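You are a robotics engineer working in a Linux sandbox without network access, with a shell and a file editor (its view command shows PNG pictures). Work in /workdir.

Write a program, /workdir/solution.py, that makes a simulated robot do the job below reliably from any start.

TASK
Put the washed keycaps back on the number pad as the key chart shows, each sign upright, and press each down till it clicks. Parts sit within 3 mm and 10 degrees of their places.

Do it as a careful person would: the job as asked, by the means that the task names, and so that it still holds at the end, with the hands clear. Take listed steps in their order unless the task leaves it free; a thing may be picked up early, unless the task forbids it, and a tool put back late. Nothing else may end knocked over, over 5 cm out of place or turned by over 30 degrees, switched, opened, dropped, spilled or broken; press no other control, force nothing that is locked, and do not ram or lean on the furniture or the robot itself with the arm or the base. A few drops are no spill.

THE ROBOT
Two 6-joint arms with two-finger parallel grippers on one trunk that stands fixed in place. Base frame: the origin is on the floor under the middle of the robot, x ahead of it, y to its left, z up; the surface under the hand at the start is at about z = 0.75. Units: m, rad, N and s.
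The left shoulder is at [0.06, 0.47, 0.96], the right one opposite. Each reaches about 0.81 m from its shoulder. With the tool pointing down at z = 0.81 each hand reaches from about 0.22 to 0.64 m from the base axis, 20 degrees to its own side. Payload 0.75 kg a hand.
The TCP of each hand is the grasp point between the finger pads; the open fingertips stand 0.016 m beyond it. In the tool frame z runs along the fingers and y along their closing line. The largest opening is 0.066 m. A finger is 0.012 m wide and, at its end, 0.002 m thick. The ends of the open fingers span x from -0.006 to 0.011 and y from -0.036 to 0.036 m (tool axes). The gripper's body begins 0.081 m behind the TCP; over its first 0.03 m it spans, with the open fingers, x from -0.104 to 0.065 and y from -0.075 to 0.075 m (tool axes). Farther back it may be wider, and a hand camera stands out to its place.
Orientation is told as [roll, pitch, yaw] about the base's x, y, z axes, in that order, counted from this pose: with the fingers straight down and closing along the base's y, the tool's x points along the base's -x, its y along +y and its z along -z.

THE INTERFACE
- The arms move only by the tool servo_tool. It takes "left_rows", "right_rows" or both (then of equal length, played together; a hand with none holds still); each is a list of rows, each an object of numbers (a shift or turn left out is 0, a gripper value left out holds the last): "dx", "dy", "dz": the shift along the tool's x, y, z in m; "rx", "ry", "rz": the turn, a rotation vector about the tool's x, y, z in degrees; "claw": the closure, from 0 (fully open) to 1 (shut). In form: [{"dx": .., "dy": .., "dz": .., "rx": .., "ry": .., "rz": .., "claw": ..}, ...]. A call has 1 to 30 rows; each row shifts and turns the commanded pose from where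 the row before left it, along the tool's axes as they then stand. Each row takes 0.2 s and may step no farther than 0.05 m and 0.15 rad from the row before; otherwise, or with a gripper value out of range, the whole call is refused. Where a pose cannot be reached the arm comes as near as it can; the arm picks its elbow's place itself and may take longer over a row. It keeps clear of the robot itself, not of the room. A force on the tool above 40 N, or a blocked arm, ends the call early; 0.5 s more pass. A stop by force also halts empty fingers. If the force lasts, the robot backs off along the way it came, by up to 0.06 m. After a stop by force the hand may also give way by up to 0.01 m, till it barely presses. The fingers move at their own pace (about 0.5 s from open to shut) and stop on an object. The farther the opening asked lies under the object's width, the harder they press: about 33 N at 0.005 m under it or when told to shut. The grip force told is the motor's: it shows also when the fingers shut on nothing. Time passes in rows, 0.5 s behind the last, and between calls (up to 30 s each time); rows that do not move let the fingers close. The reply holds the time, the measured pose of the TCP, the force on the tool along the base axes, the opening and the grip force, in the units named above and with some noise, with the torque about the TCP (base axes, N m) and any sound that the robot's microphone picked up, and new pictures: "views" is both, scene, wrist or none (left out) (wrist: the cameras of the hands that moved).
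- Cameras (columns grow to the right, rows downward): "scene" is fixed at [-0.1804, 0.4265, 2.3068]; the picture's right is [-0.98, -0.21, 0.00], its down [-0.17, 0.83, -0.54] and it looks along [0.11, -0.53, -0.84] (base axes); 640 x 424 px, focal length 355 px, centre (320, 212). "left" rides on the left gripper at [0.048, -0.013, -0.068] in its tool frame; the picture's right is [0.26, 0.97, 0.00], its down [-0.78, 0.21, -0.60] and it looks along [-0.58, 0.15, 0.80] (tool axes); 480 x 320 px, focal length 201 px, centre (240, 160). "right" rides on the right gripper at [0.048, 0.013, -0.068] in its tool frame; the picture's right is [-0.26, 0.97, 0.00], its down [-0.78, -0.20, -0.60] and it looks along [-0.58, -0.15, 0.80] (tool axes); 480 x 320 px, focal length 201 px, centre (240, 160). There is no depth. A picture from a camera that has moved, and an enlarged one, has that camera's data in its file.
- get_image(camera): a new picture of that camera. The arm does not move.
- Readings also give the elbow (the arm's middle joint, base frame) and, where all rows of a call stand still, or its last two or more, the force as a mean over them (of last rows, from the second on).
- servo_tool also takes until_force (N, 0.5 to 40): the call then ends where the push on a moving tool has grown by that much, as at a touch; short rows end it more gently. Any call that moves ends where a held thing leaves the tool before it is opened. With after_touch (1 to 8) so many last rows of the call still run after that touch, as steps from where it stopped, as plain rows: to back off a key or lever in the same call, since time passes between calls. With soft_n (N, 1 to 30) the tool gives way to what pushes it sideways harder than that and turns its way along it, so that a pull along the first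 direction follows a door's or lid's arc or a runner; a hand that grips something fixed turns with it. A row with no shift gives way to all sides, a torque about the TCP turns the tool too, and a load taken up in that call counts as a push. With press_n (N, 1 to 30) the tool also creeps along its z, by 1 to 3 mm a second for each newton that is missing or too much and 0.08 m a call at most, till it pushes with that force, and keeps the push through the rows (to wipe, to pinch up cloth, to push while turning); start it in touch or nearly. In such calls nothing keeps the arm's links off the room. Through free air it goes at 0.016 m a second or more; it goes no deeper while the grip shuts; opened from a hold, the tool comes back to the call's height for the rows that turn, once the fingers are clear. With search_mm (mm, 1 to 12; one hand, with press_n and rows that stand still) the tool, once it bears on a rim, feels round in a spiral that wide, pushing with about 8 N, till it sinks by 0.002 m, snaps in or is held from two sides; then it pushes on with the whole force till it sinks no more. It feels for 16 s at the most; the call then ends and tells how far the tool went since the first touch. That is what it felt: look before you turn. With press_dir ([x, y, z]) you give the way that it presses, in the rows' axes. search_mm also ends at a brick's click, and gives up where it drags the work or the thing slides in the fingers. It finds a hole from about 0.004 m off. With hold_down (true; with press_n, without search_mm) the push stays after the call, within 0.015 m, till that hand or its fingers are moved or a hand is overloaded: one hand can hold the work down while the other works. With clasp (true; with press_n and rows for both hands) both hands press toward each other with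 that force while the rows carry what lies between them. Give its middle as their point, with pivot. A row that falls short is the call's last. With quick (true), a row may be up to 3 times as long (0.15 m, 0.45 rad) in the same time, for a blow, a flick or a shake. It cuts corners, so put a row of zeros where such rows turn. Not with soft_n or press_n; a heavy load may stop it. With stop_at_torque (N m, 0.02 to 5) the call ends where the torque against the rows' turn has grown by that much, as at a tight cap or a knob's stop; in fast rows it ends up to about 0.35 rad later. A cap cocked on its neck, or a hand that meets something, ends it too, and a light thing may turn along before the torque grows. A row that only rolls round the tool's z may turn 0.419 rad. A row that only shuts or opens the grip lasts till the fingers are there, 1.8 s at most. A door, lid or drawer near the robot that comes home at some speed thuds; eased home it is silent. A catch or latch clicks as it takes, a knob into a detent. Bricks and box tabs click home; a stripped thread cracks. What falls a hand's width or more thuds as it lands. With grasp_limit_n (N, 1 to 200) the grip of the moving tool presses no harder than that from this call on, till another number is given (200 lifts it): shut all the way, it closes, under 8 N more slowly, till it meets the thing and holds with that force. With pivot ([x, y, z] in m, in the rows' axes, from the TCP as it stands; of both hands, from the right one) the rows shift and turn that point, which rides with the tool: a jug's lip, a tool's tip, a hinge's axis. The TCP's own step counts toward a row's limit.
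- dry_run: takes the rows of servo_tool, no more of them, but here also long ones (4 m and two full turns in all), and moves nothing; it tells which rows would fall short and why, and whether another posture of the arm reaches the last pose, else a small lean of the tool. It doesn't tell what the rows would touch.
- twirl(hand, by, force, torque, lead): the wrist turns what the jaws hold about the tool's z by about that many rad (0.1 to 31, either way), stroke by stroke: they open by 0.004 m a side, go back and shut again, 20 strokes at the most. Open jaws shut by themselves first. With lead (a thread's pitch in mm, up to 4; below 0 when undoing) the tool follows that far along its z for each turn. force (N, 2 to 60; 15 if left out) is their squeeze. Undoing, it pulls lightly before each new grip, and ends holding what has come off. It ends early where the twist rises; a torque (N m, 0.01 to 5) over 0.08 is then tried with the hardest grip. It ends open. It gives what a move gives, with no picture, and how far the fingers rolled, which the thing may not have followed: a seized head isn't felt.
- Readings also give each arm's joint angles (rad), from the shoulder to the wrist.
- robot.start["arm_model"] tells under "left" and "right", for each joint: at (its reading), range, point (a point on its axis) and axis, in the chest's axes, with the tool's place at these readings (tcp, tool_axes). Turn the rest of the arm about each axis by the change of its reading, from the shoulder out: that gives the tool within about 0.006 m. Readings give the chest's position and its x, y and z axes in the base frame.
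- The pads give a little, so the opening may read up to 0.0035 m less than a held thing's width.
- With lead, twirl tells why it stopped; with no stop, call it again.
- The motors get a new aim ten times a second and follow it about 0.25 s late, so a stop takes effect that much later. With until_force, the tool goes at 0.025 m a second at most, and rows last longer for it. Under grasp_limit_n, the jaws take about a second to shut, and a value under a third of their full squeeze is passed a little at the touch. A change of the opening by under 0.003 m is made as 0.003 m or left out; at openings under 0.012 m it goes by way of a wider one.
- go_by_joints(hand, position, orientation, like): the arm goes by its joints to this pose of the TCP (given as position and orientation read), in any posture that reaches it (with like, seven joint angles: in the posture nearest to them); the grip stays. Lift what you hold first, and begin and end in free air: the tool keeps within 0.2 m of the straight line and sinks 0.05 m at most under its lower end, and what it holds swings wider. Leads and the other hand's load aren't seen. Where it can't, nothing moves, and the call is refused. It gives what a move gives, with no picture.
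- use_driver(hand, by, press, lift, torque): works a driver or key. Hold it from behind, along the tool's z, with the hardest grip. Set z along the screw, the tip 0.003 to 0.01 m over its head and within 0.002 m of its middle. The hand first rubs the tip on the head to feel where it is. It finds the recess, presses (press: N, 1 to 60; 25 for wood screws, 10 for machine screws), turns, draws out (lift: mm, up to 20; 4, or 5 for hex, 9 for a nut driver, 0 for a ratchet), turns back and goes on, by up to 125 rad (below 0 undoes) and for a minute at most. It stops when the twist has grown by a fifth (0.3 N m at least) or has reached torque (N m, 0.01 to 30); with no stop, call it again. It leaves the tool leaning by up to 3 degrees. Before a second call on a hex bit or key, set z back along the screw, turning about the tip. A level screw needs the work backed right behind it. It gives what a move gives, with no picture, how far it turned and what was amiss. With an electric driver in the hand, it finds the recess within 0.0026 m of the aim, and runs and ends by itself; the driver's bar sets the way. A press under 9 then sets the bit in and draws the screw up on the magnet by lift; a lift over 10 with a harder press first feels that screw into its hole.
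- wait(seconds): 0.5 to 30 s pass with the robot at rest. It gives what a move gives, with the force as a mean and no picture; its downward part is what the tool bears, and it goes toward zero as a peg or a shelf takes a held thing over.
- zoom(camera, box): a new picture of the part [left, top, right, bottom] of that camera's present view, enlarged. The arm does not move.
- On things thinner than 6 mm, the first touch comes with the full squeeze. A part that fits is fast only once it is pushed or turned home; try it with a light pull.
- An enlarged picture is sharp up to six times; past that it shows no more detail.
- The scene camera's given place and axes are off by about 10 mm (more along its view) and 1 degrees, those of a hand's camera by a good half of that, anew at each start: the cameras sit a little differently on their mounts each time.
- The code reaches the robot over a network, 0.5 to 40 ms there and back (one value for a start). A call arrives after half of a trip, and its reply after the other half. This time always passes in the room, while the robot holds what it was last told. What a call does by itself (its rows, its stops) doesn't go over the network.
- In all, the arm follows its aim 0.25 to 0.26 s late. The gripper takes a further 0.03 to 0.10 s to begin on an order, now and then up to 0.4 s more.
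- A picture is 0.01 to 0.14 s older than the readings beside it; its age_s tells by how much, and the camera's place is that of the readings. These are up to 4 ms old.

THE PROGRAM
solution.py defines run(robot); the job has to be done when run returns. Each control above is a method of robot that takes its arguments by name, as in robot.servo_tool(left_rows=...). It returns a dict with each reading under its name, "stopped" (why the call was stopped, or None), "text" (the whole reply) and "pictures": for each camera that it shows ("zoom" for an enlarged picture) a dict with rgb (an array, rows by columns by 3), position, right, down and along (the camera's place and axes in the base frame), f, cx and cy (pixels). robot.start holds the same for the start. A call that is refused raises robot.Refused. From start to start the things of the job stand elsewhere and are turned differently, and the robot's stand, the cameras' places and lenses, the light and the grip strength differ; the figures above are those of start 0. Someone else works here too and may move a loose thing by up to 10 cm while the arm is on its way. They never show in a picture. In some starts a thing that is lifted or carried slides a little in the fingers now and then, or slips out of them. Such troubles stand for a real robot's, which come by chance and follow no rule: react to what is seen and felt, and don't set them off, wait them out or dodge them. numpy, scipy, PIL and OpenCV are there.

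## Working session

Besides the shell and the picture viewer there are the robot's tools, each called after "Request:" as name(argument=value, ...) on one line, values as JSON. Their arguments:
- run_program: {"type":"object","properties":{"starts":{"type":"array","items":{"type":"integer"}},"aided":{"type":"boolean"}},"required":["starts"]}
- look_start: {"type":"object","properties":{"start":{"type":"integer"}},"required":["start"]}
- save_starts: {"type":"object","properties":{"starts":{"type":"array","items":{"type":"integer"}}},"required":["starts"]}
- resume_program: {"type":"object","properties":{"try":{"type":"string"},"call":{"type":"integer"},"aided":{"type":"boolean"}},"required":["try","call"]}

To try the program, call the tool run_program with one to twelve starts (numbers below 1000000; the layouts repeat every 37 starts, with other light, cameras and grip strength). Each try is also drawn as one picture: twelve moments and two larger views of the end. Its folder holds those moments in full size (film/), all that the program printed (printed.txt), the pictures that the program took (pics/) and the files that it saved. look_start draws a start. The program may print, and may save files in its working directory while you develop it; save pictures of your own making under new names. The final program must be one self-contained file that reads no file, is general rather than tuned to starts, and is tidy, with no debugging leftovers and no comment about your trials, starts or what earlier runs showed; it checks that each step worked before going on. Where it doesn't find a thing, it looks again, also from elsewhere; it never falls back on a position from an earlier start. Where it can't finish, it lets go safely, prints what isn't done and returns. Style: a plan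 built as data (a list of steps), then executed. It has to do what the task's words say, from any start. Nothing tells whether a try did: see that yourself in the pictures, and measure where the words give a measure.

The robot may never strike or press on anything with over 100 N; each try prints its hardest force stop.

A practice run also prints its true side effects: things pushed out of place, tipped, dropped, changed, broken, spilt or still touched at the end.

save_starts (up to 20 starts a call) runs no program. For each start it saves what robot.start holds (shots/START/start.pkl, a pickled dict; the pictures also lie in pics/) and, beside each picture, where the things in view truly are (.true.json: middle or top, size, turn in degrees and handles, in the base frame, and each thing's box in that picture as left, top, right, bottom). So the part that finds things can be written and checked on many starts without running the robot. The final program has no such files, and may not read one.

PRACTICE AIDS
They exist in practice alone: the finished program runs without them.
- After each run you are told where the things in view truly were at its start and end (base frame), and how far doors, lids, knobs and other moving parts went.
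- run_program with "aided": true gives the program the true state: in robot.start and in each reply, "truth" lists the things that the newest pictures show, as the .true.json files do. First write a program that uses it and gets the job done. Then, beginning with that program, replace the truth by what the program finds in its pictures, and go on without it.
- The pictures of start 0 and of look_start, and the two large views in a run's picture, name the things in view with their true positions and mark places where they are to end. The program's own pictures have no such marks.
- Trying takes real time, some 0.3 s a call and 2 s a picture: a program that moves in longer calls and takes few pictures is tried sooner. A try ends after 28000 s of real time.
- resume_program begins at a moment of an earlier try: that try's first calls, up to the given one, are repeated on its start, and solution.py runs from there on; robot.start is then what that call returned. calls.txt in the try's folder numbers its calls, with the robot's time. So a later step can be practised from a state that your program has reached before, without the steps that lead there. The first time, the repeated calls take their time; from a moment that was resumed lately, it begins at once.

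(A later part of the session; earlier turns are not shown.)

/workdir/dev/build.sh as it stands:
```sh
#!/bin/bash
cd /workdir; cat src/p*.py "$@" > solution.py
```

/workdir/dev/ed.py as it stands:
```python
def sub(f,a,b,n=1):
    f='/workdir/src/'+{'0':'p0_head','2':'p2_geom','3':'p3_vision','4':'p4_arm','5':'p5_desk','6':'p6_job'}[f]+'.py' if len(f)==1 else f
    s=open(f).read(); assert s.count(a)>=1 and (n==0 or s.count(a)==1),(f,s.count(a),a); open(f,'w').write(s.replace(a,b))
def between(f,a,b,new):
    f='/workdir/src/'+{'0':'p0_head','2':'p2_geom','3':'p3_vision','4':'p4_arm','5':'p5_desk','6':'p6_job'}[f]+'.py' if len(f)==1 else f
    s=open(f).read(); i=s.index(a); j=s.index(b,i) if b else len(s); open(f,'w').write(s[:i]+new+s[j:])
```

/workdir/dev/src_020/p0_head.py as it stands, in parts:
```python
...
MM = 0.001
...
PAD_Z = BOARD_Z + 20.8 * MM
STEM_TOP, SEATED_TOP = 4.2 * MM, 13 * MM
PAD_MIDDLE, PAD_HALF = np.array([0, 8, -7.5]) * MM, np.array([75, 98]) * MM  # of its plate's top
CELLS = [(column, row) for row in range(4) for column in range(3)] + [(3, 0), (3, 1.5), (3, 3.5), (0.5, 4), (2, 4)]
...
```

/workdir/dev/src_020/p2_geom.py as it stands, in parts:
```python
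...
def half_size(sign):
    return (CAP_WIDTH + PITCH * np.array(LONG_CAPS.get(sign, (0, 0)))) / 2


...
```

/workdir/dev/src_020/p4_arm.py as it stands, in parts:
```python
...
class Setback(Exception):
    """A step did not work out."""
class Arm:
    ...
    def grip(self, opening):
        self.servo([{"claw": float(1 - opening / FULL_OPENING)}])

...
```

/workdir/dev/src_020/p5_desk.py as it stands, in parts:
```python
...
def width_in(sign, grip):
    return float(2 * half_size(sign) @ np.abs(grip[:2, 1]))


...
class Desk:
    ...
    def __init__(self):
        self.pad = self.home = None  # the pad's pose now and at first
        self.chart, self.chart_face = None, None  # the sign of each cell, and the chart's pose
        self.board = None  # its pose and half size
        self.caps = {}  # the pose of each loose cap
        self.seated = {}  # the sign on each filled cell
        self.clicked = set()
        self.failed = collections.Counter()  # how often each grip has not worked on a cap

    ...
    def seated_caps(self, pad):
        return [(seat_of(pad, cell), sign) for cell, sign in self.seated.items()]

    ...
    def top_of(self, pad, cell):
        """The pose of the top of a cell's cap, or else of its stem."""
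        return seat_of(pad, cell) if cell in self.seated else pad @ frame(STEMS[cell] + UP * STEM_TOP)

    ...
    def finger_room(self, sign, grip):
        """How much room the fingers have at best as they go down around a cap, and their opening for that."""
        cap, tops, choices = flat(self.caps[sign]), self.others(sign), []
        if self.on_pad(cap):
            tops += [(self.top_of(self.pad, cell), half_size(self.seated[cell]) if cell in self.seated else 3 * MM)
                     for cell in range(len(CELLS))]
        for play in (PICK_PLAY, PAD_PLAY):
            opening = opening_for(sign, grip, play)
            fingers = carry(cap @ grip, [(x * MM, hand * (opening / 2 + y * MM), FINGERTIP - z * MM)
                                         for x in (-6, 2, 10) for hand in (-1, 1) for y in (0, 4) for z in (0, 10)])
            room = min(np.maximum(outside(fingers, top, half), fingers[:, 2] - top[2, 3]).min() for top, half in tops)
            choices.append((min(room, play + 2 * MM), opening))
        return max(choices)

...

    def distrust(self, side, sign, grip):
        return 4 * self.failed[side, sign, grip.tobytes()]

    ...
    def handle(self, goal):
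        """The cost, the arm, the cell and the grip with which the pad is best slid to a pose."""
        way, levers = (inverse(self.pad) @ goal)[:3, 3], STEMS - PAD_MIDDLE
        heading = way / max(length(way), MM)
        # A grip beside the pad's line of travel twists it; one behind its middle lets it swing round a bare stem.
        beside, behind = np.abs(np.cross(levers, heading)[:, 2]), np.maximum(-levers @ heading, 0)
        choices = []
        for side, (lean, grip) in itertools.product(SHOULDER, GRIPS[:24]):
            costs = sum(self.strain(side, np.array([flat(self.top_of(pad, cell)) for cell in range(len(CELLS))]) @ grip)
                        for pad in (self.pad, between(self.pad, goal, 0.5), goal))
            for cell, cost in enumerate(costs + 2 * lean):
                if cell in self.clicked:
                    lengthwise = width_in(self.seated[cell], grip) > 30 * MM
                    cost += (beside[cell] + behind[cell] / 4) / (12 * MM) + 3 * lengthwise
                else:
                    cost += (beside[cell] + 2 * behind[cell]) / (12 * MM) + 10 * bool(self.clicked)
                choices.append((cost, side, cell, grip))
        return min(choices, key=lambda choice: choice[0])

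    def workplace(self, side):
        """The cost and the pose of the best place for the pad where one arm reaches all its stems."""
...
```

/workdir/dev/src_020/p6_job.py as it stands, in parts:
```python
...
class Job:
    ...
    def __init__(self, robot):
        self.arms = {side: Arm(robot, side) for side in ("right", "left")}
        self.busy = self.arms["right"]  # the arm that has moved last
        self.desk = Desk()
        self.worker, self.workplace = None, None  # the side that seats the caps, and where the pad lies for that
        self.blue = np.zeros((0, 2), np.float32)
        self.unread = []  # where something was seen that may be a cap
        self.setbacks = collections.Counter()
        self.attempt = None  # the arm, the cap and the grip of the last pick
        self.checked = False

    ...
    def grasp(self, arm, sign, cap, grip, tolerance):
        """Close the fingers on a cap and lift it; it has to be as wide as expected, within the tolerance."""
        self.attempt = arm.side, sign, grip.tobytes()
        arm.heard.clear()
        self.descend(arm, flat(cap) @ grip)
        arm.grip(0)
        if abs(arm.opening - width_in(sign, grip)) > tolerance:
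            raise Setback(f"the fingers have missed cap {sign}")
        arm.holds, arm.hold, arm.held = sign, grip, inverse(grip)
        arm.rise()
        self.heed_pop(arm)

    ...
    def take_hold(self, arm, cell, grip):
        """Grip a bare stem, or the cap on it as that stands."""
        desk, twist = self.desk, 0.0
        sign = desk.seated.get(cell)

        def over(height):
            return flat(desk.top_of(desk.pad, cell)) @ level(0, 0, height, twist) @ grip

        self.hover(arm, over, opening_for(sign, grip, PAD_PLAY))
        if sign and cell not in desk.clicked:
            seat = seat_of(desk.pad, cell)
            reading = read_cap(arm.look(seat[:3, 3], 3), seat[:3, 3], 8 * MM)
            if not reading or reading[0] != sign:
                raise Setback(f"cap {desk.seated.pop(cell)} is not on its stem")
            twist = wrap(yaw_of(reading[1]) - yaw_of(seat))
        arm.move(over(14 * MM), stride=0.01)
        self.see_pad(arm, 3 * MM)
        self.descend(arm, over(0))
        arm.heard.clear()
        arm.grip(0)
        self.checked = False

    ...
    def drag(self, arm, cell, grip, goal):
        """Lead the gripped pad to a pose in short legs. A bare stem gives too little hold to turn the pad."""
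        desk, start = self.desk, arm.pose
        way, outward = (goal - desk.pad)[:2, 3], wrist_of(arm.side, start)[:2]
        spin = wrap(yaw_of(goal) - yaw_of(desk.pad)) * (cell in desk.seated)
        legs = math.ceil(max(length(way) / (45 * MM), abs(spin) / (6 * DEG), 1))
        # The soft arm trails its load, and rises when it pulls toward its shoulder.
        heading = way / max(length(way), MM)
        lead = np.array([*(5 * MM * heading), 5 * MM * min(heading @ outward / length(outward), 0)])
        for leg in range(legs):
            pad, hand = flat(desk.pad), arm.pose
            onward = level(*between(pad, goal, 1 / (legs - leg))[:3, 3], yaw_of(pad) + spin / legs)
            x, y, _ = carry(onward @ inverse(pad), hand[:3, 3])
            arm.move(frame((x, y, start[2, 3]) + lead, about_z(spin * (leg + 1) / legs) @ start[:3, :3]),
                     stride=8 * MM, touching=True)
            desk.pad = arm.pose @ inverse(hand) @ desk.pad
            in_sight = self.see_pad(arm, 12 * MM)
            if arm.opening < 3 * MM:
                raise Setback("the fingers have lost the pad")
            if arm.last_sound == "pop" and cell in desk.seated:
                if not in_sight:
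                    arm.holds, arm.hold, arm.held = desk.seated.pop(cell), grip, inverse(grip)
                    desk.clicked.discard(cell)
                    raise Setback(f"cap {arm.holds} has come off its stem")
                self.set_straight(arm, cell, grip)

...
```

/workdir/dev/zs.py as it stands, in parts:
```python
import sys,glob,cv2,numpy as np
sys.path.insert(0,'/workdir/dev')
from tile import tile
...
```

View /workdir/view/b.png

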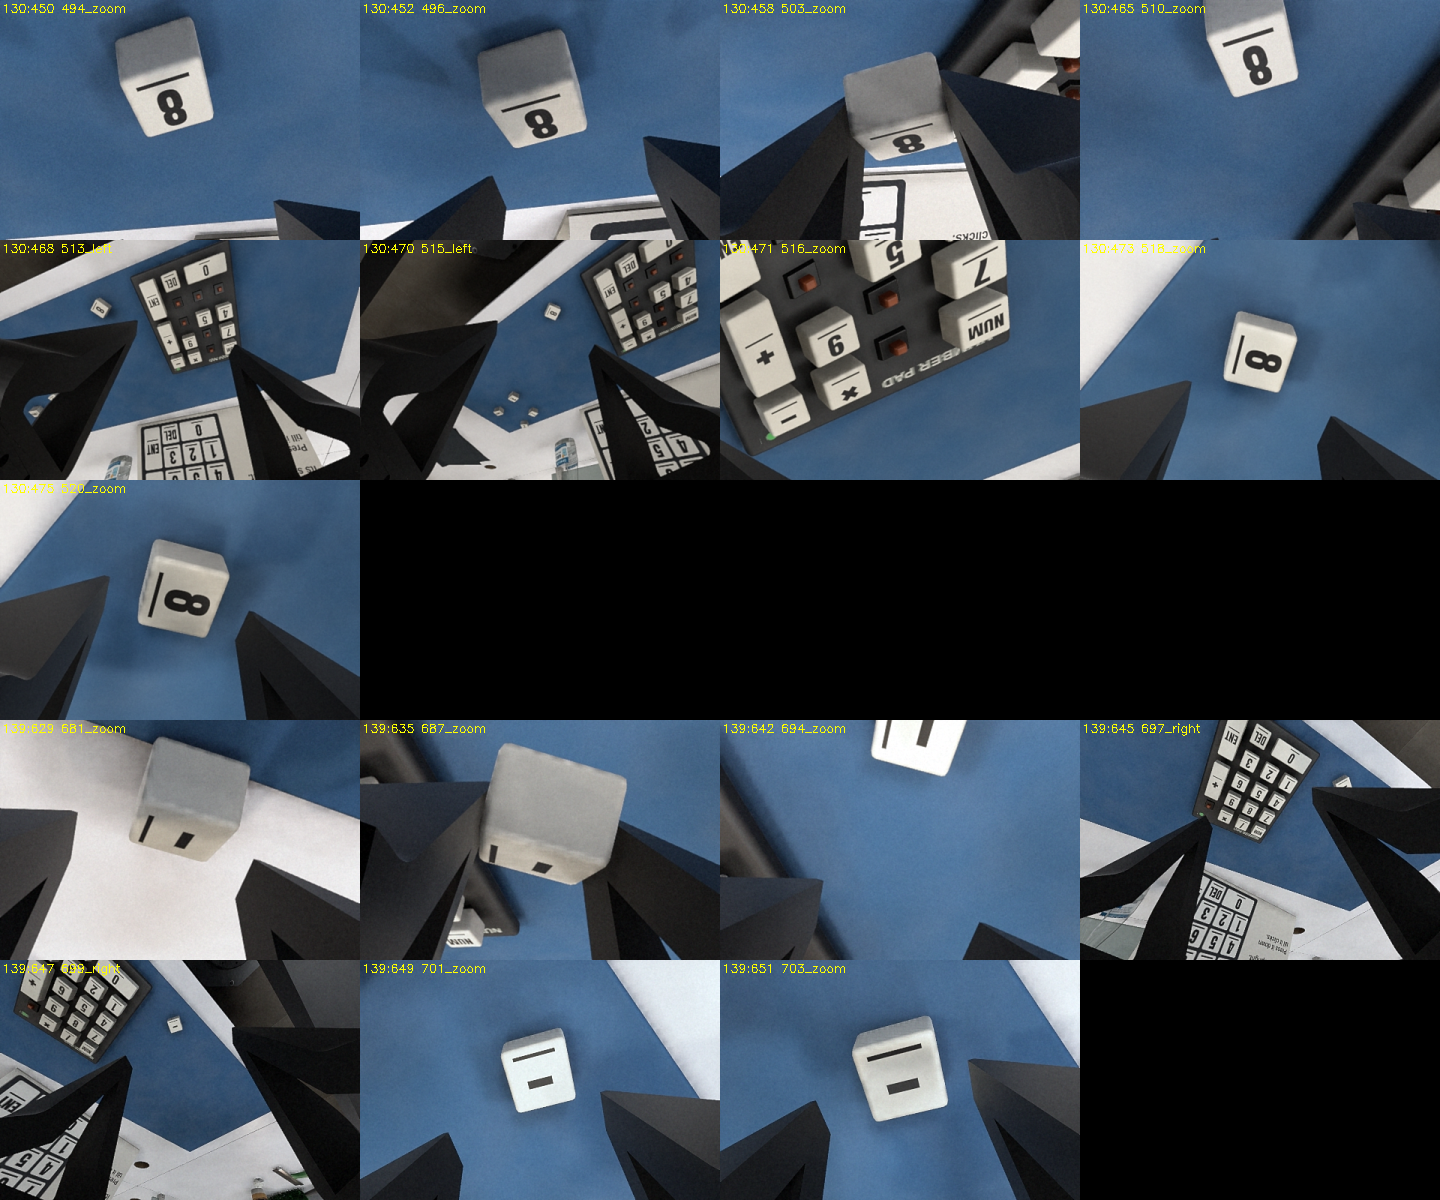

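```bash
cd /workdir; python3 - <<'E'
import sys; sys.path.insert(0,'/workdir/dev')
from ed import *
sub('6','''        desk, twist = self.desk, 0.0
        sign = desk.seated.get(cell)
''','''        desk, twist = self.desk, 0.0
        sign = desk.seated.get(cell)
        self.attempt = arm.side, cell, grip.tobytes()
''')
sub('6','''        arm.heard.clear()
        arm.grip(0)
        self.checked = False
''','''        arm.heard.clear()
        self.checked = False
        arm.grip(0)
        if arm.opening < width_in(sign, grip) - 4 * MM if sign else arm.opening < 3 * MM:
            raise Setback(f"the fingers have missed {f'cap {sign}' if sign else 'the stem'}")
''')
E
grep -n "opening_for\|def width_in" -A1 src/p5_desk.py; grep -n "opening_for" src/p6_job.py; grep -h -i "setback" runs/01[5-7]_start*/printed.txt runs/020*/printed.txt | sed 's/^[0-9 ]*//; s/cap [^ ]* /cap X /' | sort | uniq -c | sort -rn
```

```text
18:def width_in(sign, grip):
19-    return float(2 * half_size(sign) @ np.abs(grip[:2, 1]))
--
22:def opening_for(sign, grip, play):
23-    return min(width_in(sign, grip) + 2 * play, FULL_OPENING)
--
137:            opening = opening_for(sign, grip, play)
138-            fingers = carry(cap @ grip, [(x * MM, hand * (opening / 2 + y * MM), FINGERTIP - z * MM)
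285:        arm.travel(raised(flat(desk.caps[sign]) @ grip, 50 * MM), opening_for(sign, grip, PICK_PLAY))
305:        arm.release(opening_for(sign, arm.hold, 6 * MM))
430:        self.hover(arm, over, opening_for(sign, grip, PAD_PLAY))
500:        arm.release(opening_for(desk.seated.get(cell), grip, PAD_PLAY))
     20 check Setback: these caps do not look right: NUM.
     19 seat/thread/see_pad Setback: the number pad is not where it was.
     10 shift Setback: cap X cannot be reached.
     10 press/see_pad Setback: the number pad is not where it was.
     10 check Setback: these caps do not look right: DEL.
      7 shift/pick Setback: cap X is not where it was.
      7 seat/pick Setback: cap X is not where it was.
      5 seat/thread Setback: cap X sits askew in the hand.
      5 press Setback: cap X does not go down.
      5 check Setback: these caps do not look right: ENT.
      4 slide Setback: the number pad is not where it was.
      3 clear_way/shift/pick Setback: cap X is not where it was.
      2 shift/see_held Setback: cap X cannot be made out in the hand.
      2 seat/pick/descend Setback: the fingers have met something on their way down.
      2 press Setback: cap X is not on its stem.
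      2 clear_way/shift Setback: cap X cannot be reached.
      2 Setback: the number pad has not come to its workplace.
      2 Setback: cap X is not where it was.
      2 Setback: cap X is not in sight.
      2 Setback: cap X cannot be made out in the hand.
      1 slide/take_hold Setback: the number pad is not where it was.
      1 slide/see_pad Setback: the number pad is not where it was.
      1 slide/drag Setback: the right arm did not get through (stopped in row 9 (right hand): the held thing left the tool; the commanded pose is now the measured one).
      1 slide Setback: the number pad has not come along.
      1 shift/pick/descend Setback: the fingers have met something on their way down.
      1 seat/thread/see_held Setback: cap X cannot be made out in the hand.
      1 check Setback: these caps do not look right: NUM 8.
      1 Setback: the fingers have lost the pad.
      1 Setback: cap X is not where it was set down.
```

```bash
cd /workdir; python3 - <<'E'
import sys; sys.path.insert(0,'/workdir/dev')
from ed import *
sub('6','''        if arm.opening < width_in(sign, grip) - 4 * MM if sign else arm.opening < 3 * MM:
            raise Setback(f"the fingers have missed {f'cap {sign}' if sign else 'the stem'}")
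''','''        if arm.opening < (width_in(sign, grip) if sign else STEM_WIDTH) - 3.5 * MM:
            raise Setback("the fingers have missed the key")
''')
sub('0','STEM_TOP, SEATED_TOP = 4.2 * MM, 13 * MM','STEM_WIDTH, STEM_TOP, SEATED_TOP = 6 * MM, 4.2 * MM, 13 * MM')
sub('6','''            if arm.opening < 3 * MM:
                raise Setback("the fingers have lost the pad")''','''            if arm.opening < STEM_WIDTH / 2:
                raise Setback("the fingers have lost the pad")''')
sub('5','''            tops += [(self.top_of(self.pad, cell), half_size(self.seated[cell]) if cell in self.seated else 3 * MM)
                     for cell in range(len(CELLS))]
''','''            tops += [(self.top_of(self.pad, cell), STEM_WIDTH / 2) for cell in range(len(CELLS))]
            tops += [(seat, half_size(other)) for seat, other in self.seated_caps(self.pad)]
''')
sub('5','''                choices.append((cost, side, cell, grip))
        return min(choices, key=lambda choice: choice[0])

    def workplace''','''                choices.append((cost + self.distrust(side, cell, grip), side, cell, grip))
        return min(choices, key=lambda choice: choice[0])

    def workplace''')
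sub('5','''    def distrust(self, side, sign, grip):
        return 4 * self.failed[side, sign, grip.tobytes()]''','''    def distrust(self, side, thing, grip):
        return 4 * self.failed[side, thing, grip.tobytes()]''')
sub('5','# how often each grip has not worked on a cap','# how often each grip has not worked on a cap or a cell')
sub('6','# the arm, the cap and the grip of the last pick','# the arm, the cap or cell and the grip that were tried last')
E
dev/build.sh; python3 dev/lint.py; dev/build.sh dev/spy.py; python3 -c "
import random; random.seed(5)
print([l+37*random.randrange(10,27000) for l in (0,1,2,3,6,7,8,10,11,12,13)])
print([l+37*random.randrange(10,27000) for l in (15,16,21,22,23,25,26,27,29,32,33,34)])
print([l+37*random.randrange(10,27000) for l in (35,36)])"
```

```text
1835 lines
[755577, 310061, 899694, 435049, 964448, 837465, 897406, 790885, 642997, 35532, 564892]
[941147, 302306, 787196, 63255, 190536, 137628, 451130, 569087, 299322, 462014, 659632, 124021]
[696227, 302696]
```

Request:
run_program(starts=[125,755577,310061,899694,435049,964448,837465,897406,790885,642997,35532,564892])

```text
start 125: the program ran to its end; ended at 870 s after 712 calls; force stops 0; side effects: none; picture: runs/021_start125/film.png
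truly, at the start (base frame, m): number pad middle [0.51, -0.016, 0.768], turned -125.0 degrees; keycap middle [0.372, 0.228, 0.764], turned -92.0 degrees; keycap middle [0.556, -0.245, 0.764], turned -70.0 degrees; keycap middle [0.304, 0.283, 0.764], turned 2.0 degrees; keycap middle [0.551, 0.313, 0.764], turned -86.0 degrees; keycap middle [0.459, 0.145, 0.764], turned -89.0 degrees; keycap middle [0.497, -0.164, 0.764], turned -19.0 degrees; keycap middle [0.375, 0.14, 0.764], turned -100.0 degrees; long keycap middle [0.556, 0.142, 0.764], turned -108.0 degrees; keycap middle [0.461, 0.316, 0.764], turned -82.0 degrees; keycap middle [0.463, 0.228, 0.764], turned -110.0 degrees; keycap middle [0.461, -0.334, 0.764], turned -99.0 degrees; keycap middle [0.375, -0.335, 0.764], turned -76.0 degrees; keycap middle [0.584, -0.326, 0.764], turned 44.0 degrees; keycap middle [0.465, -0.246, 0.764], turned -75.0 degrees; long keycap middle [0.308, -0.22, 0.764], turned 165.0 degrees
truly, at the end (base frame, m): number pad middle [0.515, -0.016, 0.768], turned -127.0 degrees; keycap middle [0.591, -0.01, 0.782], turned -126.0 degrees; keycap middle [0.532, -0.09, 0.782], turned -127.0 degrees; keycap middle [0.565, 0.009, 0.782], turned -126.0 degrees; keycap middle [0.545, -0.017, 0.782], turned -126.0 degrees; long keycap middle [0.493, -0.061, 0.782], turned -126.0 degrees; keycap middle [0.538, 0.029, 0.782], turned -126.0 degrees; keycap middle [0.519, 0.002, 0.782], turned -127.0 degrees; keycap middle [0.499, -0.024, 0.782], turned -127.0 degrees; keycap middle [0.512, 0.048, 0.782], turned -127.0 degrees; keycap middle [0.492, 0.022, 0.782], turned -126.0 degrees; keycap middle [0.472, -0.005, 0.782], turned -126.0 degrees; long keycap middle [0.44, -0.021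, 0.782], turned -126.0 degrees; long keycap middle [0.475, 0.055, 0.782], turned -127.0 degrees; keycap middle [0.446, 0.015, 0.782], turned -126.0 degrees; blue parts board middle [0.455, -0.01, 0.753], turned -90.0 degrees
All caps are on their stems and pressed home.
calls 712 clock 1467

start 755577: the program ran to its end; ended at 862 s after 702 calls; force stops 0; side effects: none; picture: runs/021_start755577/film.png
truly, at the start (base frame, m): number pad middle [0.545, -0.06, 0.768], turned -90.0 degrees; keycap middle [0.422, 0.178, 0.764], turned -92.0 degrees; keycap middle [0.602, -0.281, 0.764], turned -84.0 degrees; keycap middle [0.427, 0.256, 0.764], turned -70.0 degrees; keycap middle [0.601, 0.263, 0.764], turned -86.0 degrees; keycap middle [0.509, 0.095, 0.764], turned -89.0 degrees; keycap middle [0.528, -0.175, 0.764], turned -92.0 degrees; keycap middle [0.425, 0.09, 0.764], turned -100.0 degrees; long keycap middle [0.606, 0.092, 0.764], turned -108.0 degrees; keycap middle [0.511, 0.266, 0.764], turned -82.0 degrees; keycap middle [0.513, 0.178, 0.764], turned -110.0 degrees; keycap middle [0.347, -0.363, 0.764], turned 113.0 degrees; keycap middle [0.495, -0.299, 0.764], turned 98.0 degrees; long keycap middle [0.384, -0.294, 0.764], turned 85.0 degrees; long keycap middle [0.604, 0.171, 0.764], turned -71.0 degrees; keycap middle [0.449, -0.227, 0.764], turned 161.0 degrees
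truly, at the end (base frame, m): number pad middle [0.547, -0.057, 0.768], turned -90.0 degrees; keycap middle [0.605, -0.008, 0.782], turned -91.0 degrees; keycap middle [0.605, -0.041, 0.782], turned -90.0 degrees; keycap middle [0.605, -0.074, 0.782], turned -91.0 degrees; keycap middle [0.605, -0.107, 0.782], turned -91.0 degrees; keycap middle [0.572, -0.008, 0.782], turned -91.0 degrees; keycap middle [0.572, -0.041, 0.782], turned -90.0 degrees; keycap middle [0.572, -0.074, 0.782], turned -91.0 degrees; long keycap middle [0.555, -0.107, 0.782], turned -90.0 degrees; keycap middle [0.539, -0.008, 0.782], turned -91.0 degrees; keycap middle [0.539, -0.041, 0.782], turned -90.0 degrees; keycap middle [0.539, -0.074, 0.782], turned -90.0 degrees; keycap middle [0.506, -0.008, 0.782], turned -90.0 degrees; keycap middle [0.506, -0.041, 0.782], turned -90.0 degrees; keycap middle [0.506, -0.074, 0.782], turned -90.0 degrees; long keycap middle [0.489, -0.107, 0.782], turned -90.0 degrees
300 Setback: cap 9 is not where it was.
All caps are on their stems and pressed home.
calls 702 clock 1378

start 310061: the program ran to its end; ended at 893 s after 739 calls; force stops 0; side effects: none; picture: runs/021_start310061/film.png
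truly, at the start (base frame, m): number pad middle [0.545, -0.06, 0.768], turned -90.0 degrees; keycap middle [0.432, 0.189, 0.764], turned 103.0 degrees; keycap middle [0.606, -0.295, 0.764], turned -70.0 degrees; keycap middle [0.373, 0.243, 0.764], turned 144.0 degrees; keycap middle [0.601, 0.263, 0.764], turned -85.0 degrees; keycap middle [0.509, 0.095, 0.764], turned -89.0 degrees; keycap middle [0.463, -0.167, 0.764], turned -77.0 degrees; keycap middle [0.425, 0.09, 0.764], turned -100.0 degrees; long keycap middle [0.606, 0.092, 0.764], turned -108.0 degrees; keycap middle [0.493, 0.275, 0.764], turned 179.0 degrees; keycap middle [0.513, 0.188, 0.764], turned -41.0 degrees; keycap middle [0.387, -0.375, 0.764], turned -35.0 degrees; keycap middle [0.609, -0.366, 0.764], turned 63.0 degrees; keycap middle [0.515, -0.295, 0.764], turned -75.0 degrees; long keycap middle [0.405, -0.281, 0.764], turned -176.0 degrees; long keycap middle [0.604, 0.171, 0.764], turned -71.0 degrees
truly, at the end (base frame, m): number pad middle [0.552, -0.067, 0.768], turned -93.0 degrees; keycap middle [0.607, -0.119, 0.782], turned -93.0 degrees; keycap middle [0.579, -0.018, 0.782], turned -93.0 degrees; keycap middle [0.578, -0.051, 0.782], turned -92.0 degrees; keycap middle [0.576, -0.084, 0.782], turned -93.0 degrees; long keycap middle [0.558, -0.116, 0.782], turned -93.0 degrees; keycap middle [0.546, -0.017, 0.782], turned -92.0 degrees; keycap middle [0.545, -0.05, 0.782], turned -92.0 degrees; keycap middle [0.543, -0.083, 0.782], turned -92.0 degrees; keycap middle [0.513, -0.015, 0.782], turned -93.0 degrees; keycap middle [0.512, -0.048, 0.782], turned -92.0 degrees; keycap middle [0.51, -0.081, 0.782], turned -93.0 degrees; long keycap middle [0.492, -0.113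, 0.782], turned -93.0 degrees; long keycap middle [0.48, -0.03, 0.782], turned -92.0 degrees; keycap middle [0.477, -0.079, 0.782], turned -93.0 degrees; blue parts board middle [0.505, -0.06, 0.753], turned -90.0 degrees
666 Setback: cap - sits askew in the hand.
All caps are on their stems and pressed home.
calls 739 clock 1424

start 899694: the program ran to its end; ended at 846 s after 713 calls; force stops 0; side effects: none; picture: runs/021_start899694/film.png
truly, at the start (base frame, m): number pad middle [0.495, -0.01, 0.768], turned -90.0 degrees; keycap middle [0.372, 0.228, 0.764], turned -92.0 degrees; keycap middle [0.556, -0.245, 0.764], turned -70.0 degrees; keycap middle [0.377, 0.306, 0.764], turned -70.0 degrees; keycap middle [0.593, 0.31, 0.764], turned -98.0 degrees; keycap middle [0.459, 0.145, 0.764], turned -89.0 degrees; keycap middle [0.47, -0.14, 0.764], turned -17.0 degrees; keycap middle [0.375, 0.14, 0.764], turned -100.0 degrees; long keycap middle [0.556, 0.142, 0.764], turned -108.0 degrees; keycap middle [0.461, 0.316, 0.764], turned -82.0 degrees; keycap middle [0.463, 0.228, 0.764], turned -110.0 degrees; keycap middle [0.461, -0.334, 0.764], turned -99.0 degrees; keycap middle [0.326, -0.323, 0.764], turned -135.0 degrees; keycap middle [0.558, -0.332, 0.764], turned -106.0 degrees; keycap middle [0.465, -0.246, 0.764], turned -75.0 degrees; long keycap middle [0.373, -0.244, 0.764], turned -104.0 degrees
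truly, at the end (base frame, m): number pad middle [0.499, -0.009, 0.768], turned -92.0 degrees; keycap middle [0.558, 0.038, 0.782], turned -92.0 degrees; keycap middle [0.557, 0.005, 0.782], turned -92.0 degrees; keycap middle [0.556, -0.028, 0.782], turned -92.0 degrees; keycap middle [0.555, -0.061, 0.782], turned -93.0 degrees; keycap middle [0.525, 0.039, 0.782], turned -92.0 degrees; keycap middle [0.524, 0.006, 0.782], turned -92.0 degrees; keycap middle [0.523, -0.027, 0.782], turned -92.0 degrees; long keycap middle [0.506, -0.059, 0.782], turned -92.0 degrees; keycap middle [0.492, 0.04, 0.782], turned -92.0 degrees; keycap middle [0.491, 0.007, 0.782], turned -92.0 degrees; keycap middle [0.49, -0.026, 0.782], turned -92.0 degrees; keycap middle [0.459, 0.041, 0.782], turned -92.0 degrees; keycap middle [0.458, 0.008, 0.782], turned -92.0 degrees; keycap middle [0.457, -0.025, 0.782], turned -92.0 degrees; long keycap middle [0.44, -0.057, 0.782], turned -91.0 degrees
All caps are on their stems and pressed home.
calls 713 clock 1346

start 435049: the program ran to its end; ended at 820 s after 690 calls; force stops 0; side effects: none; picture: runs/021_start435049/film.png
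truly, at the start (base frame, m): number pad middle [0.545, 0.09, 0.768], turned -90.0 degrees; keycap middle [0.422, 0.328, 0.764], turned -92.0 degrees; keycap middle [0.606, -0.145, 0.764], turned -70.0 degrees; keycap middle [0.384, 0.398, 0.764], turned 30.0 degrees; keycap middle [0.638, 0.417, 0.764], turned -104.0 degrees; keycap middle [0.509, 0.245, 0.764], turned -89.0 degrees; keycap middle [0.543, -0.074, 0.764], turned -99.0 degrees; keycap middle [0.425, 0.24, 0.764], turned -100.0 degrees; long keycap middle [0.606, 0.242, 0.764], turned -108.0 degrees; keycap middle [0.511, 0.416, 0.764], turned -82.0 degrees; keycap middle [0.513, 0.329, 0.764], turned -110.0 degrees; keycap middle [0.511, -0.234, 0.764], turned -99.0 degrees; keycap middle [0.34, -0.175, 0.764], turned 162.0 degrees; keycap middle [0.641, -0.223, 0.764], turned 141.0 degrees; keycap middle [0.515, -0.145, 0.764], turned -75.0 degrees; long keycap middle [0.393, -0.144, 0.764], turned 165.0 degrees
truly, at the end (base frame, m): number pad middle [0.547, 0.092, 0.768], turned -90.0 degrees; keycap middle [0.605, 0.141, 0.782], turned -90.0 degrees; keycap middle [0.605, 0.108, 0.782], turned -90.0 degrees; keycap middle [0.605, 0.075, 0.782], turned -90.0 degrees; keycap middle [0.605, 0.042, 0.782], turned -90.0 degrees; keycap middle [0.572, 0.141, 0.782], turned -90.0 degrees; keycap middle [0.572, 0.108, 0.782], turned -89.0 degrees; keycap middle [0.572, 0.075, 0.782], turned -90.0 degrees; long keycap middle [0.556, 0.042, 0.782], turned -90.0 degrees; keycap middle [0.539, 0.141, 0.782], turned -90.0 degrees; keycap middle [0.539, 0.108, 0.782], turned -90.0 degrees; keycap middle [0.539, 0.075, 0.782], turned -90.0 degrees; keycap middle [0.506, 0.141, 0.782], turned -90.0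 degrees; keycap middle [0.506, 0.108, 0.782], turned -89.0 degrees; keycap middle [0.506, 0.075, 0.782], turned -89.0 degrees; long keycap middle [0.49, 0.042, 0.782], turned -90.0 degrees
All caps are on their stems and pressed home.
calls 690 clock 1310

start 964448: the program ran to its end; ended at 837 s after 705 calls; force stops 0; side effects: none; picture: runs/021_start964448/film.png
truly, at the start (base frame, m): number pad middle [0.545, -0.06, 0.768], turned -90.0 degrees; keycap middle [0.422, 0.178, 0.764], turned -92.0 degrees; keycap middle [0.606, -0.295, 0.764], turned -70.0 degrees; keycap middle [0.364, 0.244, 0.764], turned -68.0 degrees; keycap middle [0.624, 0.247, 0.764], turned -52.0 degrees; keycap middle [0.509, 0.095, 0.764], turned -89.0 degrees; keycap middle [0.565, -0.208, 0.764], turned 104.0 degrees; keycap middle [0.425, 0.09, 0.764], turned -100.0 degrees; long keycap middle [0.606, 0.092, 0.764], turned -108.0 degrees; keycap middle [0.463, 0.248, 0.764], turned 5.0 degrees; keycap middle [0.513, 0.178, 0.764], turned -110.0 degrees; keycap middle [0.353, -0.358, 0.764], turned -79.0 degrees; keycap middle [0.608, -0.382, 0.764], turned -106.0 degrees; keycap middle [0.515, -0.296, 0.764], turned -75.0 degrees; long keycap middle [0.352, -0.289, 0.764], turned -51.0 degrees; long keycap middle [0.59, 0.193, 0.764], turned -153.0 degrees
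truly, at the end (base frame, m): number pad middle [0.551, -0.064, 0.768], turned -92.0 degrees; keycap middle [0.611, -0.017, 0.782], turned -93.0 degrees; keycap middle [0.609, -0.05, 0.782], turned -92.0 degrees; keycap middle [0.608, -0.083, 0.782], turned -93.0 degrees; keycap middle [0.607, -0.116, 0.782], turned -93.0 degrees; keycap middle [0.578, -0.015, 0.782], turned -92.0 degrees; keycap middle [0.576, -0.048, 0.782], turned -92.0 degrees; keycap middle [0.575, -0.081, 0.782], turned -92.0 degrees; long keycap middle [0.557, -0.114, 0.782], turned -92.0 degrees; keycap middle [0.545, -0.014, 0.782], turned -92.0 degrees; keycap middle [0.543, -0.047, 0.782], turned -93.0 degrees; keycap middle [0.542, -0.08, 0.782], turned -92.0 degrees; keycap middle [0.512, -0.013, 0.782], turned -93.0 degrees; keycap middle [0.51, -0.046, 0.782], turned -92.0 degrees; keycap middle [0.509, -0.079, 0.782], turned -92.0 degrees; long keycap middle [0.491, -0.111, 0.782], turned -92.0 degrees
truly, parts that move: spray trigger turns from 0 (shut) to 19 (open) degrees: -0 at the start, -0 to -0 on the way, -0 at the end
All caps are on their stems and pressed home.
calls 705 clock 1353

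start 837465: the program ran to its end; ended at 873 s after 723 calls; force stops 0; side effects: none; picture: runs/021_start837465/film.png
truly, at the start (base frame, m): number pad middle [0.545, -0.01, 0.768], turned -90.0 degrees; keycap middle [0.462, 0.279, 0.764], turned -146.0 degrees; keycap middle [0.606, -0.245, 0.764], turned -70.0 degrees; keycap middle [0.36, 0.297, 0.764], turned -24.0 degrees; keycap middle [0.569, 0.32, 0.764], turned -39.0 degrees; keycap middle [0.509, 0.145, 0.764], turned -89.0 degrees; keycap middle [0.52, -0.16, 0.764], turned -85.0 degrees; keycap middle [0.425, 0.14, 0.764], turned -100.0 degrees; long keycap middle [0.606, 0.142, 0.764], turned -108.0 degrees; keycap middle [0.511, 0.316, 0.764], turned -82.0 degrees; keycap middle [0.55, 0.254, 0.764], turned 58.0 degrees; keycap middle [0.511, -0.334, 0.764], turned -99.0 degrees; keycap middle [0.354, -0.322, 0.764], turned -142.0 degrees; keycap middle [0.608, -0.332, 0.764], turned -106.0 degrees; keycap middle [0.503, -0.27, 0.764], turned -21.0 degrees; long keycap middle [0.423, -0.244, 0.764], turned -104.0 degrees
truly, at the end (base frame, m): number pad middle [0.549, -0.011, 0.768], turned -91.0 degrees; keycap middle [0.608, 0.038, 0.782], turned -91.0 degrees; keycap middle [0.607, 0.005, 0.782], turned -91.0 degrees; keycap middle [0.607, -0.028, 0.782], turned -91.0 degrees; keycap middle [0.607, -0.061, 0.782], turned -91.0 degrees; keycap middle [0.575, 0.038, 0.782], turned -91.0 degrees; keycap middle [0.574, 0.005, 0.782], turned -91.0 degrees; keycap middle [0.574, -0.028, 0.782], turned -91.0 degrees; long keycap middle [0.557, -0.061, 0.782], turned -90.0 degrees; keycap middle [0.542, 0.038, 0.782], turned -91.0 degrees; keycap middle [0.541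, 0.005, 0.782], turned -91.0 degrees; keycap middle [0.541, -0.028, 0.782], turned -91.0 degrees; keycap middle [0.509, 0.039, 0.782], turned -90.0 degrees; keycap middle [0.508, 0.006, 0.782], turned -90.0 degrees; keycap middle [0.508, -0.027, 0.782], turned -90.0 degrees; long keycap middle [0.491, -0.06, 0.782], turned -91.0 degrees
57 Setback: cap 8 is not where it was.
All caps are on their stems and pressed home.
calls 723 clock 1393

start 897406: the program ran to its end; ended at 719 s after 627 calls; force stops 0; side effects: none; picture: runs/021_start897406/film.png
truly, at the start (base frame, m): number pad middle [0.395, 0.04, 0.768], turned -90.0 degrees; keycap middle [0.272, 0.278, 0.764], turned -92.0 degrees; keycap middle [0.456, -0.195, 0.764], turned -70.0 degrees; keycap middle [0.276, 0.356, 0.764], turned -70.0 degrees; keycap middle [0.451, 0.363, 0.764], turned -85.0 degrees; keycap middle [0.359, 0.195, 0.764], turned -89.0 degrees; keycap middle [0.338, -0.073, 0.764], turned -47.0 degrees; keycap middle [0.275, 0.19, 0.764], turned -100.0 degrees; long keycap middle [0.456, 0.192, 0.764], turned -108.0 degrees; keycap middle [0.361, 0.366, 0.764], turned -82.0 degrees; keycap middle [0.366, 0.26, 0.764], turned -124.0 degrees; keycap middle [0.361, -0.284, 0.764], turned -99.0 degrees; keycap middle [0.259, -0.279, 0.764], turned -156.0 degrees; keycap middle [0.462, -0.255, 0.764], turned -104.0 degrees; keycap middle [0.365, -0.195, 0.764], turned -75.0 degrees; long keycap middle [0.273, -0.194, 0.764], turned -104.0 degrees
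truly, at the end (base frame, m): number pad middle [0.394, 0.038, 0.768], turned -90.0 degrees; keycap middle [0.452, 0.088, 0.782], turned -90.0 degrees; keycap middle [0.452, 0.055, 0.782], turned -90.0 degrees; keycap middle [0.453, 0.022, 0.782], turned -89.0 degrees; keycap middle [0.453, -0.011, 0.782], turned -89.0 degrees; keycap middle [0.419, 0.088, 0.782], turned -90.0 degrees; keycap middle [0.419, 0.055, 0.782], turned -90.0 degrees; keycap middle [0.42, 0.022, 0.782], turned -90.0 degrees; long keycap middle [0.403, -0.011, 0.782], turned -90.0 degrees; keycap middle [0.386, 0.088, 0.782], turned -90.0 degrees; keycap middle [0.386, 0.055, 0.782], turned -90.0 degrees; keycap middle [0.387, 0.022, 0.782], turned -91.0 degrees; keycap middle [0.353, 0.087, 0.782], turned -89.0 degrees; keycap middle [0.353, 0.054, 0.782], turned -90.0 degrees; keycap middle [0.354, 0.021, 0.782], turned -90.0 degrees; long keycap middle [0.337, -0.012, 0.782], turned -90.0 degrees
All caps are on their stems and pressed home.
calls 627 clock 1157

start 790885: the program ran to its end; ended at 817 s after 679 calls; force stops 0; side effects: none; picture: runs/021_start790885/film.png
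truly, at the start (base frame, m): number pad middle [0.495, -0.11, 0.768], turned -90.0 degrees; keycap middle [0.372, 0.128, 0.764], turned -92.0 degrees; keycap middle [0.556, -0.345, 0.764], turned -70.0 degrees; keycap middle [0.377, 0.206, 0.764], turned -70.0 degrees; keycap middle [0.589, 0.2, 0.764], turned 155.0 degrees; keycap middle [0.459, 0.045, 0.764], turned -89.0 degrees; keycap middle [0.43, -0.232, 0.764], turned 170.0 degrees; keycap middle [0.375, 0.04, 0.764], turned -100.0 degrees; long keycap middle [0.556, 0.042, 0.764], turned -108.0 degrees; keycap middle [0.461, 0.216, 0.764], turned -82.0 degrees; keycap middle [0.463, 0.128, 0.764], turned -110.0 degrees; keycap middle [0.461, -0.434, 0.764], turned -99.0 degrees; keycap middle [0.315, -0.425, 0.764], turned 142.0 degrees; keycap middle [0.465, -0.346, 0.764], turned -75.0 degrees; long keycap middle [0.373, -0.344, 0.764], turned -104.0 degrees; long keycap middle [0.554, 0.121, 0.764], turned -71.0 degrees
truly, at the end (base frame, m): number pad middle [0.494, -0.106, 0.768], turned -89.0 degrees; keycap middle [0.553, -0.154, 0.782], turned -90.0 degrees; keycap middle [0.518, -0.056, 0.782], turned -90.0 degrees; keycap middle [0.519, -0.089, 0.782], turned -89.0 degrees; keycap middle [0.519, -0.122, 0.782], turned -89.0 degrees; long keycap middle [0.504, -0.155, 0.782], turned -89.0 degrees; keycap middle [0.485, -0.057, 0.782], turned -89.0 degrees; keycap middle [0.486, -0.09, 0.782], turned -89.0 degrees; keycap middle [0.486, -0.123, 0.782], turned -89.0 degrees; keycap middle [0.452, -0.057, 0.782], turned -89.0 degrees; keycap middle [0.453, -0.09, 0.782], turned -88.0 degrees; keycap middle [0.453, -0.123, 0.782], turned -89.0 degrees; long keycap middle [0.438, -0.157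, 0.782], turned -89.0 degrees; long keycap middle [0.419, -0.074, 0.782], turned -89.0 degrees; keycap middle [0.42, -0.124, 0.782], turned -89.0 degrees; blue parts board middle [0.455, -0.11, 0.753], turned -90.0 degrees
106 Setback: cap 1 is not where it was.
All caps are on their stems and pressed home.
calls 679 clock 1305

start 642997: the program ran to its end; ended at 865 s after 702 calls; force stops 0; side effects: none; picture: runs/021_start642997/film.png
truly, at the start (base frame, m): number pad middle [0.395, -0.01, 0.768], turned -90.0 degrees; keycap middle [0.272, 0.228, 0.764], turned -92.0 degrees; keycap middle [0.456, -0.245, 0.764], turned -70.0 degrees; keycap middle [0.277, 0.306, 0.764], turned -70.0 degrees; keycap middle [0.451, 0.313, 0.764], turned -86.0 degrees; keycap middle [0.359, 0.145, 0.764], turned -89.0 degrees; keycap middle [0.401, -0.177, 0.764], turned 105.0 degrees; keycap middle [0.275, 0.14, 0.764], turned -100.0 degrees; long keycap middle [0.456, 0.142, 0.764], turned -108.0 degrees; keycap middle [0.361, 0.316, 0.764], turned -82.0 degrees; keycap middle [0.363, 0.229, 0.764], turned -110.0 degrees; keycap middle [0.361, -0.334, 0.764], turned -99.0 degrees; keycap middle [0.275, -0.335, 0.764], turned -76.0 degrees; keycap middle [0.326, -0.248, 0.764], turned 129.0 degrees; long keycap middle [0.216, -0.22, 0.764], turned -29.0 degrees; long keycap middle [0.454, 0.221, 0.764], turned -71.0 degrees
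truly, at the end (base frame, m): number pad middle [0.405, -0.015, 0.768], turned -91.0 degrees; keycap middle [0.464, 0.033, 0.782], turned -90.0 degrees; keycap middle [0.463, 0.0, 0.782], turned -91.0 degrees; keycap middle [0.463, -0.033, 0.782], turned -91.0 degrees; keycap middle [0.462, -0.066, 0.782], turned -91.0 degrees; keycap middle [0.431, 0.034, 0.782], turned -91.0 degrees; keycap middle [0.43, 0.001, 0.782], turned -91.0 degrees; keycap middle [0.43, -0.032, 0.782], turned -91.0 degrees; long keycap middle [0.413, -0.065, 0.782], turned -91.0 degrees; keycap middle [0.398, 0.034, 0.782], turned -91.0 degrees; keycap middle [0.397, 0.001, 0.782], turned -91.0 degrees; keycap middle [0.397, -0.032, 0.782], turned -91.0 degrees; keycap middle [0.365, 0.035, 0.782], turned -91.0 degrees; keycap middle [0.364, 0.002, 0.782], turned -91.0 degrees; keycap middle [0.364, -0.031, 0.782], turned -89.0 degrees; long keycap middle [0.347, -0.064, 0.782], turned -91.0 degrees
305 Setback: cap 9 is not where it was.
All caps are on their stems and pressed home.
calls 702 clock 1441

start 35532: the program ran to its end; ended at 752 s after 651 calls; force stops 0; side effects: none; picture: runs/021_start35532/film.png
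truly, at the start (base frame, m): number pad middle [0.445, 0.04, 0.768], turned -90.0 degrees; keycap middle [0.322, 0.278, 0.764], turned -92.0 degrees; keycap middle [0.482, -0.183, 0.764], turned 174.0 degrees; keycap middle [0.283, 0.336, 0.764], turned -77.0 degrees; keycap middle [0.501, 0.363, 0.764], turned -86.0 degrees; keycap middle [0.409, 0.195, 0.764], turned -89.0 degrees; keycap middle [0.397, -0.093, 0.764], turned 113.0 degrees; keycap middle [0.325, 0.19, 0.764], turned -100.0 degrees; long keycap middle [0.506, 0.192, 0.764], turned -108.0 degrees; keycap middle [0.411, 0.366, 0.764], turned -82.0 degrees; keycap middle [0.413, 0.279, 0.764], turned -110.0 degrees; keycap middle [0.451, -0.248, 0.764], turned -45.0 degrees; keycap middle [0.325, -0.285, 0.764], turned -76.0 degrees; keycap middle [0.399, -0.2, 0.764], turned -29.0 degrees; long keycap middle [0.323, -0.194, 0.764], turned -104.0 degrees; long keycap middle [0.504, 0.271, 0.764], turned -71.0 degrees
truly, at the end (base frame, m): number pad middle [0.447, 0.038, 0.768], turned -90.0 degrees; keycap middle [0.505, 0.088, 0.782], turned -90.0 degrees; keycap middle [0.505, 0.055, 0.782], turned -90.0 degrees; keycap middle [0.505, 0.022, 0.782], turned -90.0 degrees; keycap middle [0.505, -0.011, 0.782], turned -90.0 degrees; keycap middle [0.472, 0.088, 0.782], turned -90.0 degrees; keycap middle [0.472, 0.055, 0.782], turned -90.0 degrees; keycap middle [0.472, 0.022, 0.782], turned -90.0 degrees; long keycap middle [0.455, -0.011, 0.782], turned -91.0 degrees; keycap middle [0.439, 0.088, 0.782], turned -90.0 degrees; keycap middle [0.439, 0.055, 0.782], turned -90.0 degrees; keycap middle [0.439, 0.022, 0.782], turned -89.0 degrees; keycap middle [0.406, 0.088, 0.782], turned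 -91.0 degrees; keycap middle [0.406, 0.055, 0.782], turned -90.0 degrees; keycap middle [0.406, 0.022, 0.782], turned -90.0 degrees; long keycap middle [0.389, -0.011, 0.782], turned -90.0 degrees
All caps are on their stems and pressed home.
calls 651 clock 1257

start 564892: the program ran to its end; ended at 867 s after 722 calls; force stops 0; side effects: none; picture: runs/021_start564892/film.png
truly, at the start (base frame, m): number pad middle [0.545, 0.04, 0.768], turned -90.0 degrees; keycap middle [0.422, 0.278, 0.764], turned -92.0 degrees; keycap middle [0.596, -0.191, 0.764], turned 144.0 degrees; keycap middle [0.427, 0.356, 0.764], turned -70.0 degrees; keycap middle [0.601, 0.363, 0.764], turned -86.0 degrees; keycap middle [0.509, 0.195, 0.764], turned -89.0 degrees; keycap middle [0.521, -0.093, 0.764], turned 88.0 degrees; keycap middle [0.425, 0.19, 0.764], turned -100.0 degrees; long keycap middle [0.606, 0.192, 0.764], turned -108.0 degrees; keycap middle [0.511, 0.366, 0.764], turned -82.0 degrees; keycap middle [0.512, 0.266, 0.764], turned 4.0 degrees; keycap middle [0.344, -0.305, 0.764], turned -129.0 degrees; keycap middle [0.608, -0.282, 0.764], turned -106.0 degrees; keycap middle [0.451, -0.17, 0.764], turned -33.0 degrees; long keycap middle [0.393, -0.202, 0.764], turned -11.0 degrees; long keycap middle [0.604, 0.271, 0.764], turned -71.0 degrees
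truly, at the end (base frame, m): number pad middle [0.554, 0.045, 0.768], turned -89.0 degrees; keycap middle [0.61, 0.096, 0.782], turned -88.0 degrees; keycap middle [0.611, 0.063, 0.782], turned -88.0 degrees; keycap middle [0.612, 0.03, 0.782], turned -88.0 degrees; keycap middle [0.613, -0.003, 0.782], turned -88.0 degrees; keycap middle [0.577, 0.095, 0.782], turned -88.0 degrees; keycap middle [0.578, 0.062, 0.782], turned -88.0 degrees; keycap middle [0.579, 0.029, 0.782], turned -89.0 degrees; long keycap middle [0.563, -0.004, 0.782], turned -89.0 degrees; keycap middle [0.544, 0.094, 0.782], turned -88.0 degrees; keycap middle [0.545, 0.061, 0.782], turned -88.0 degrees; keycap middle [0.546, 0.028, 0.782], turned -88.0 degrees; keycap middle [0.511, 0.093, 0.782], turned -88.0 degrees; keycap middle [0.512, 0.06, 0.782], turned -88.0 degrees; keycap middle [0.513, 0.027, 0.782], turned -88.0 degrees; long keycap middle [0.497, -0.006, 0.782], turned -89.0 degrees
All caps are on their stems and pressed home.
calls 722 clock 1473
```

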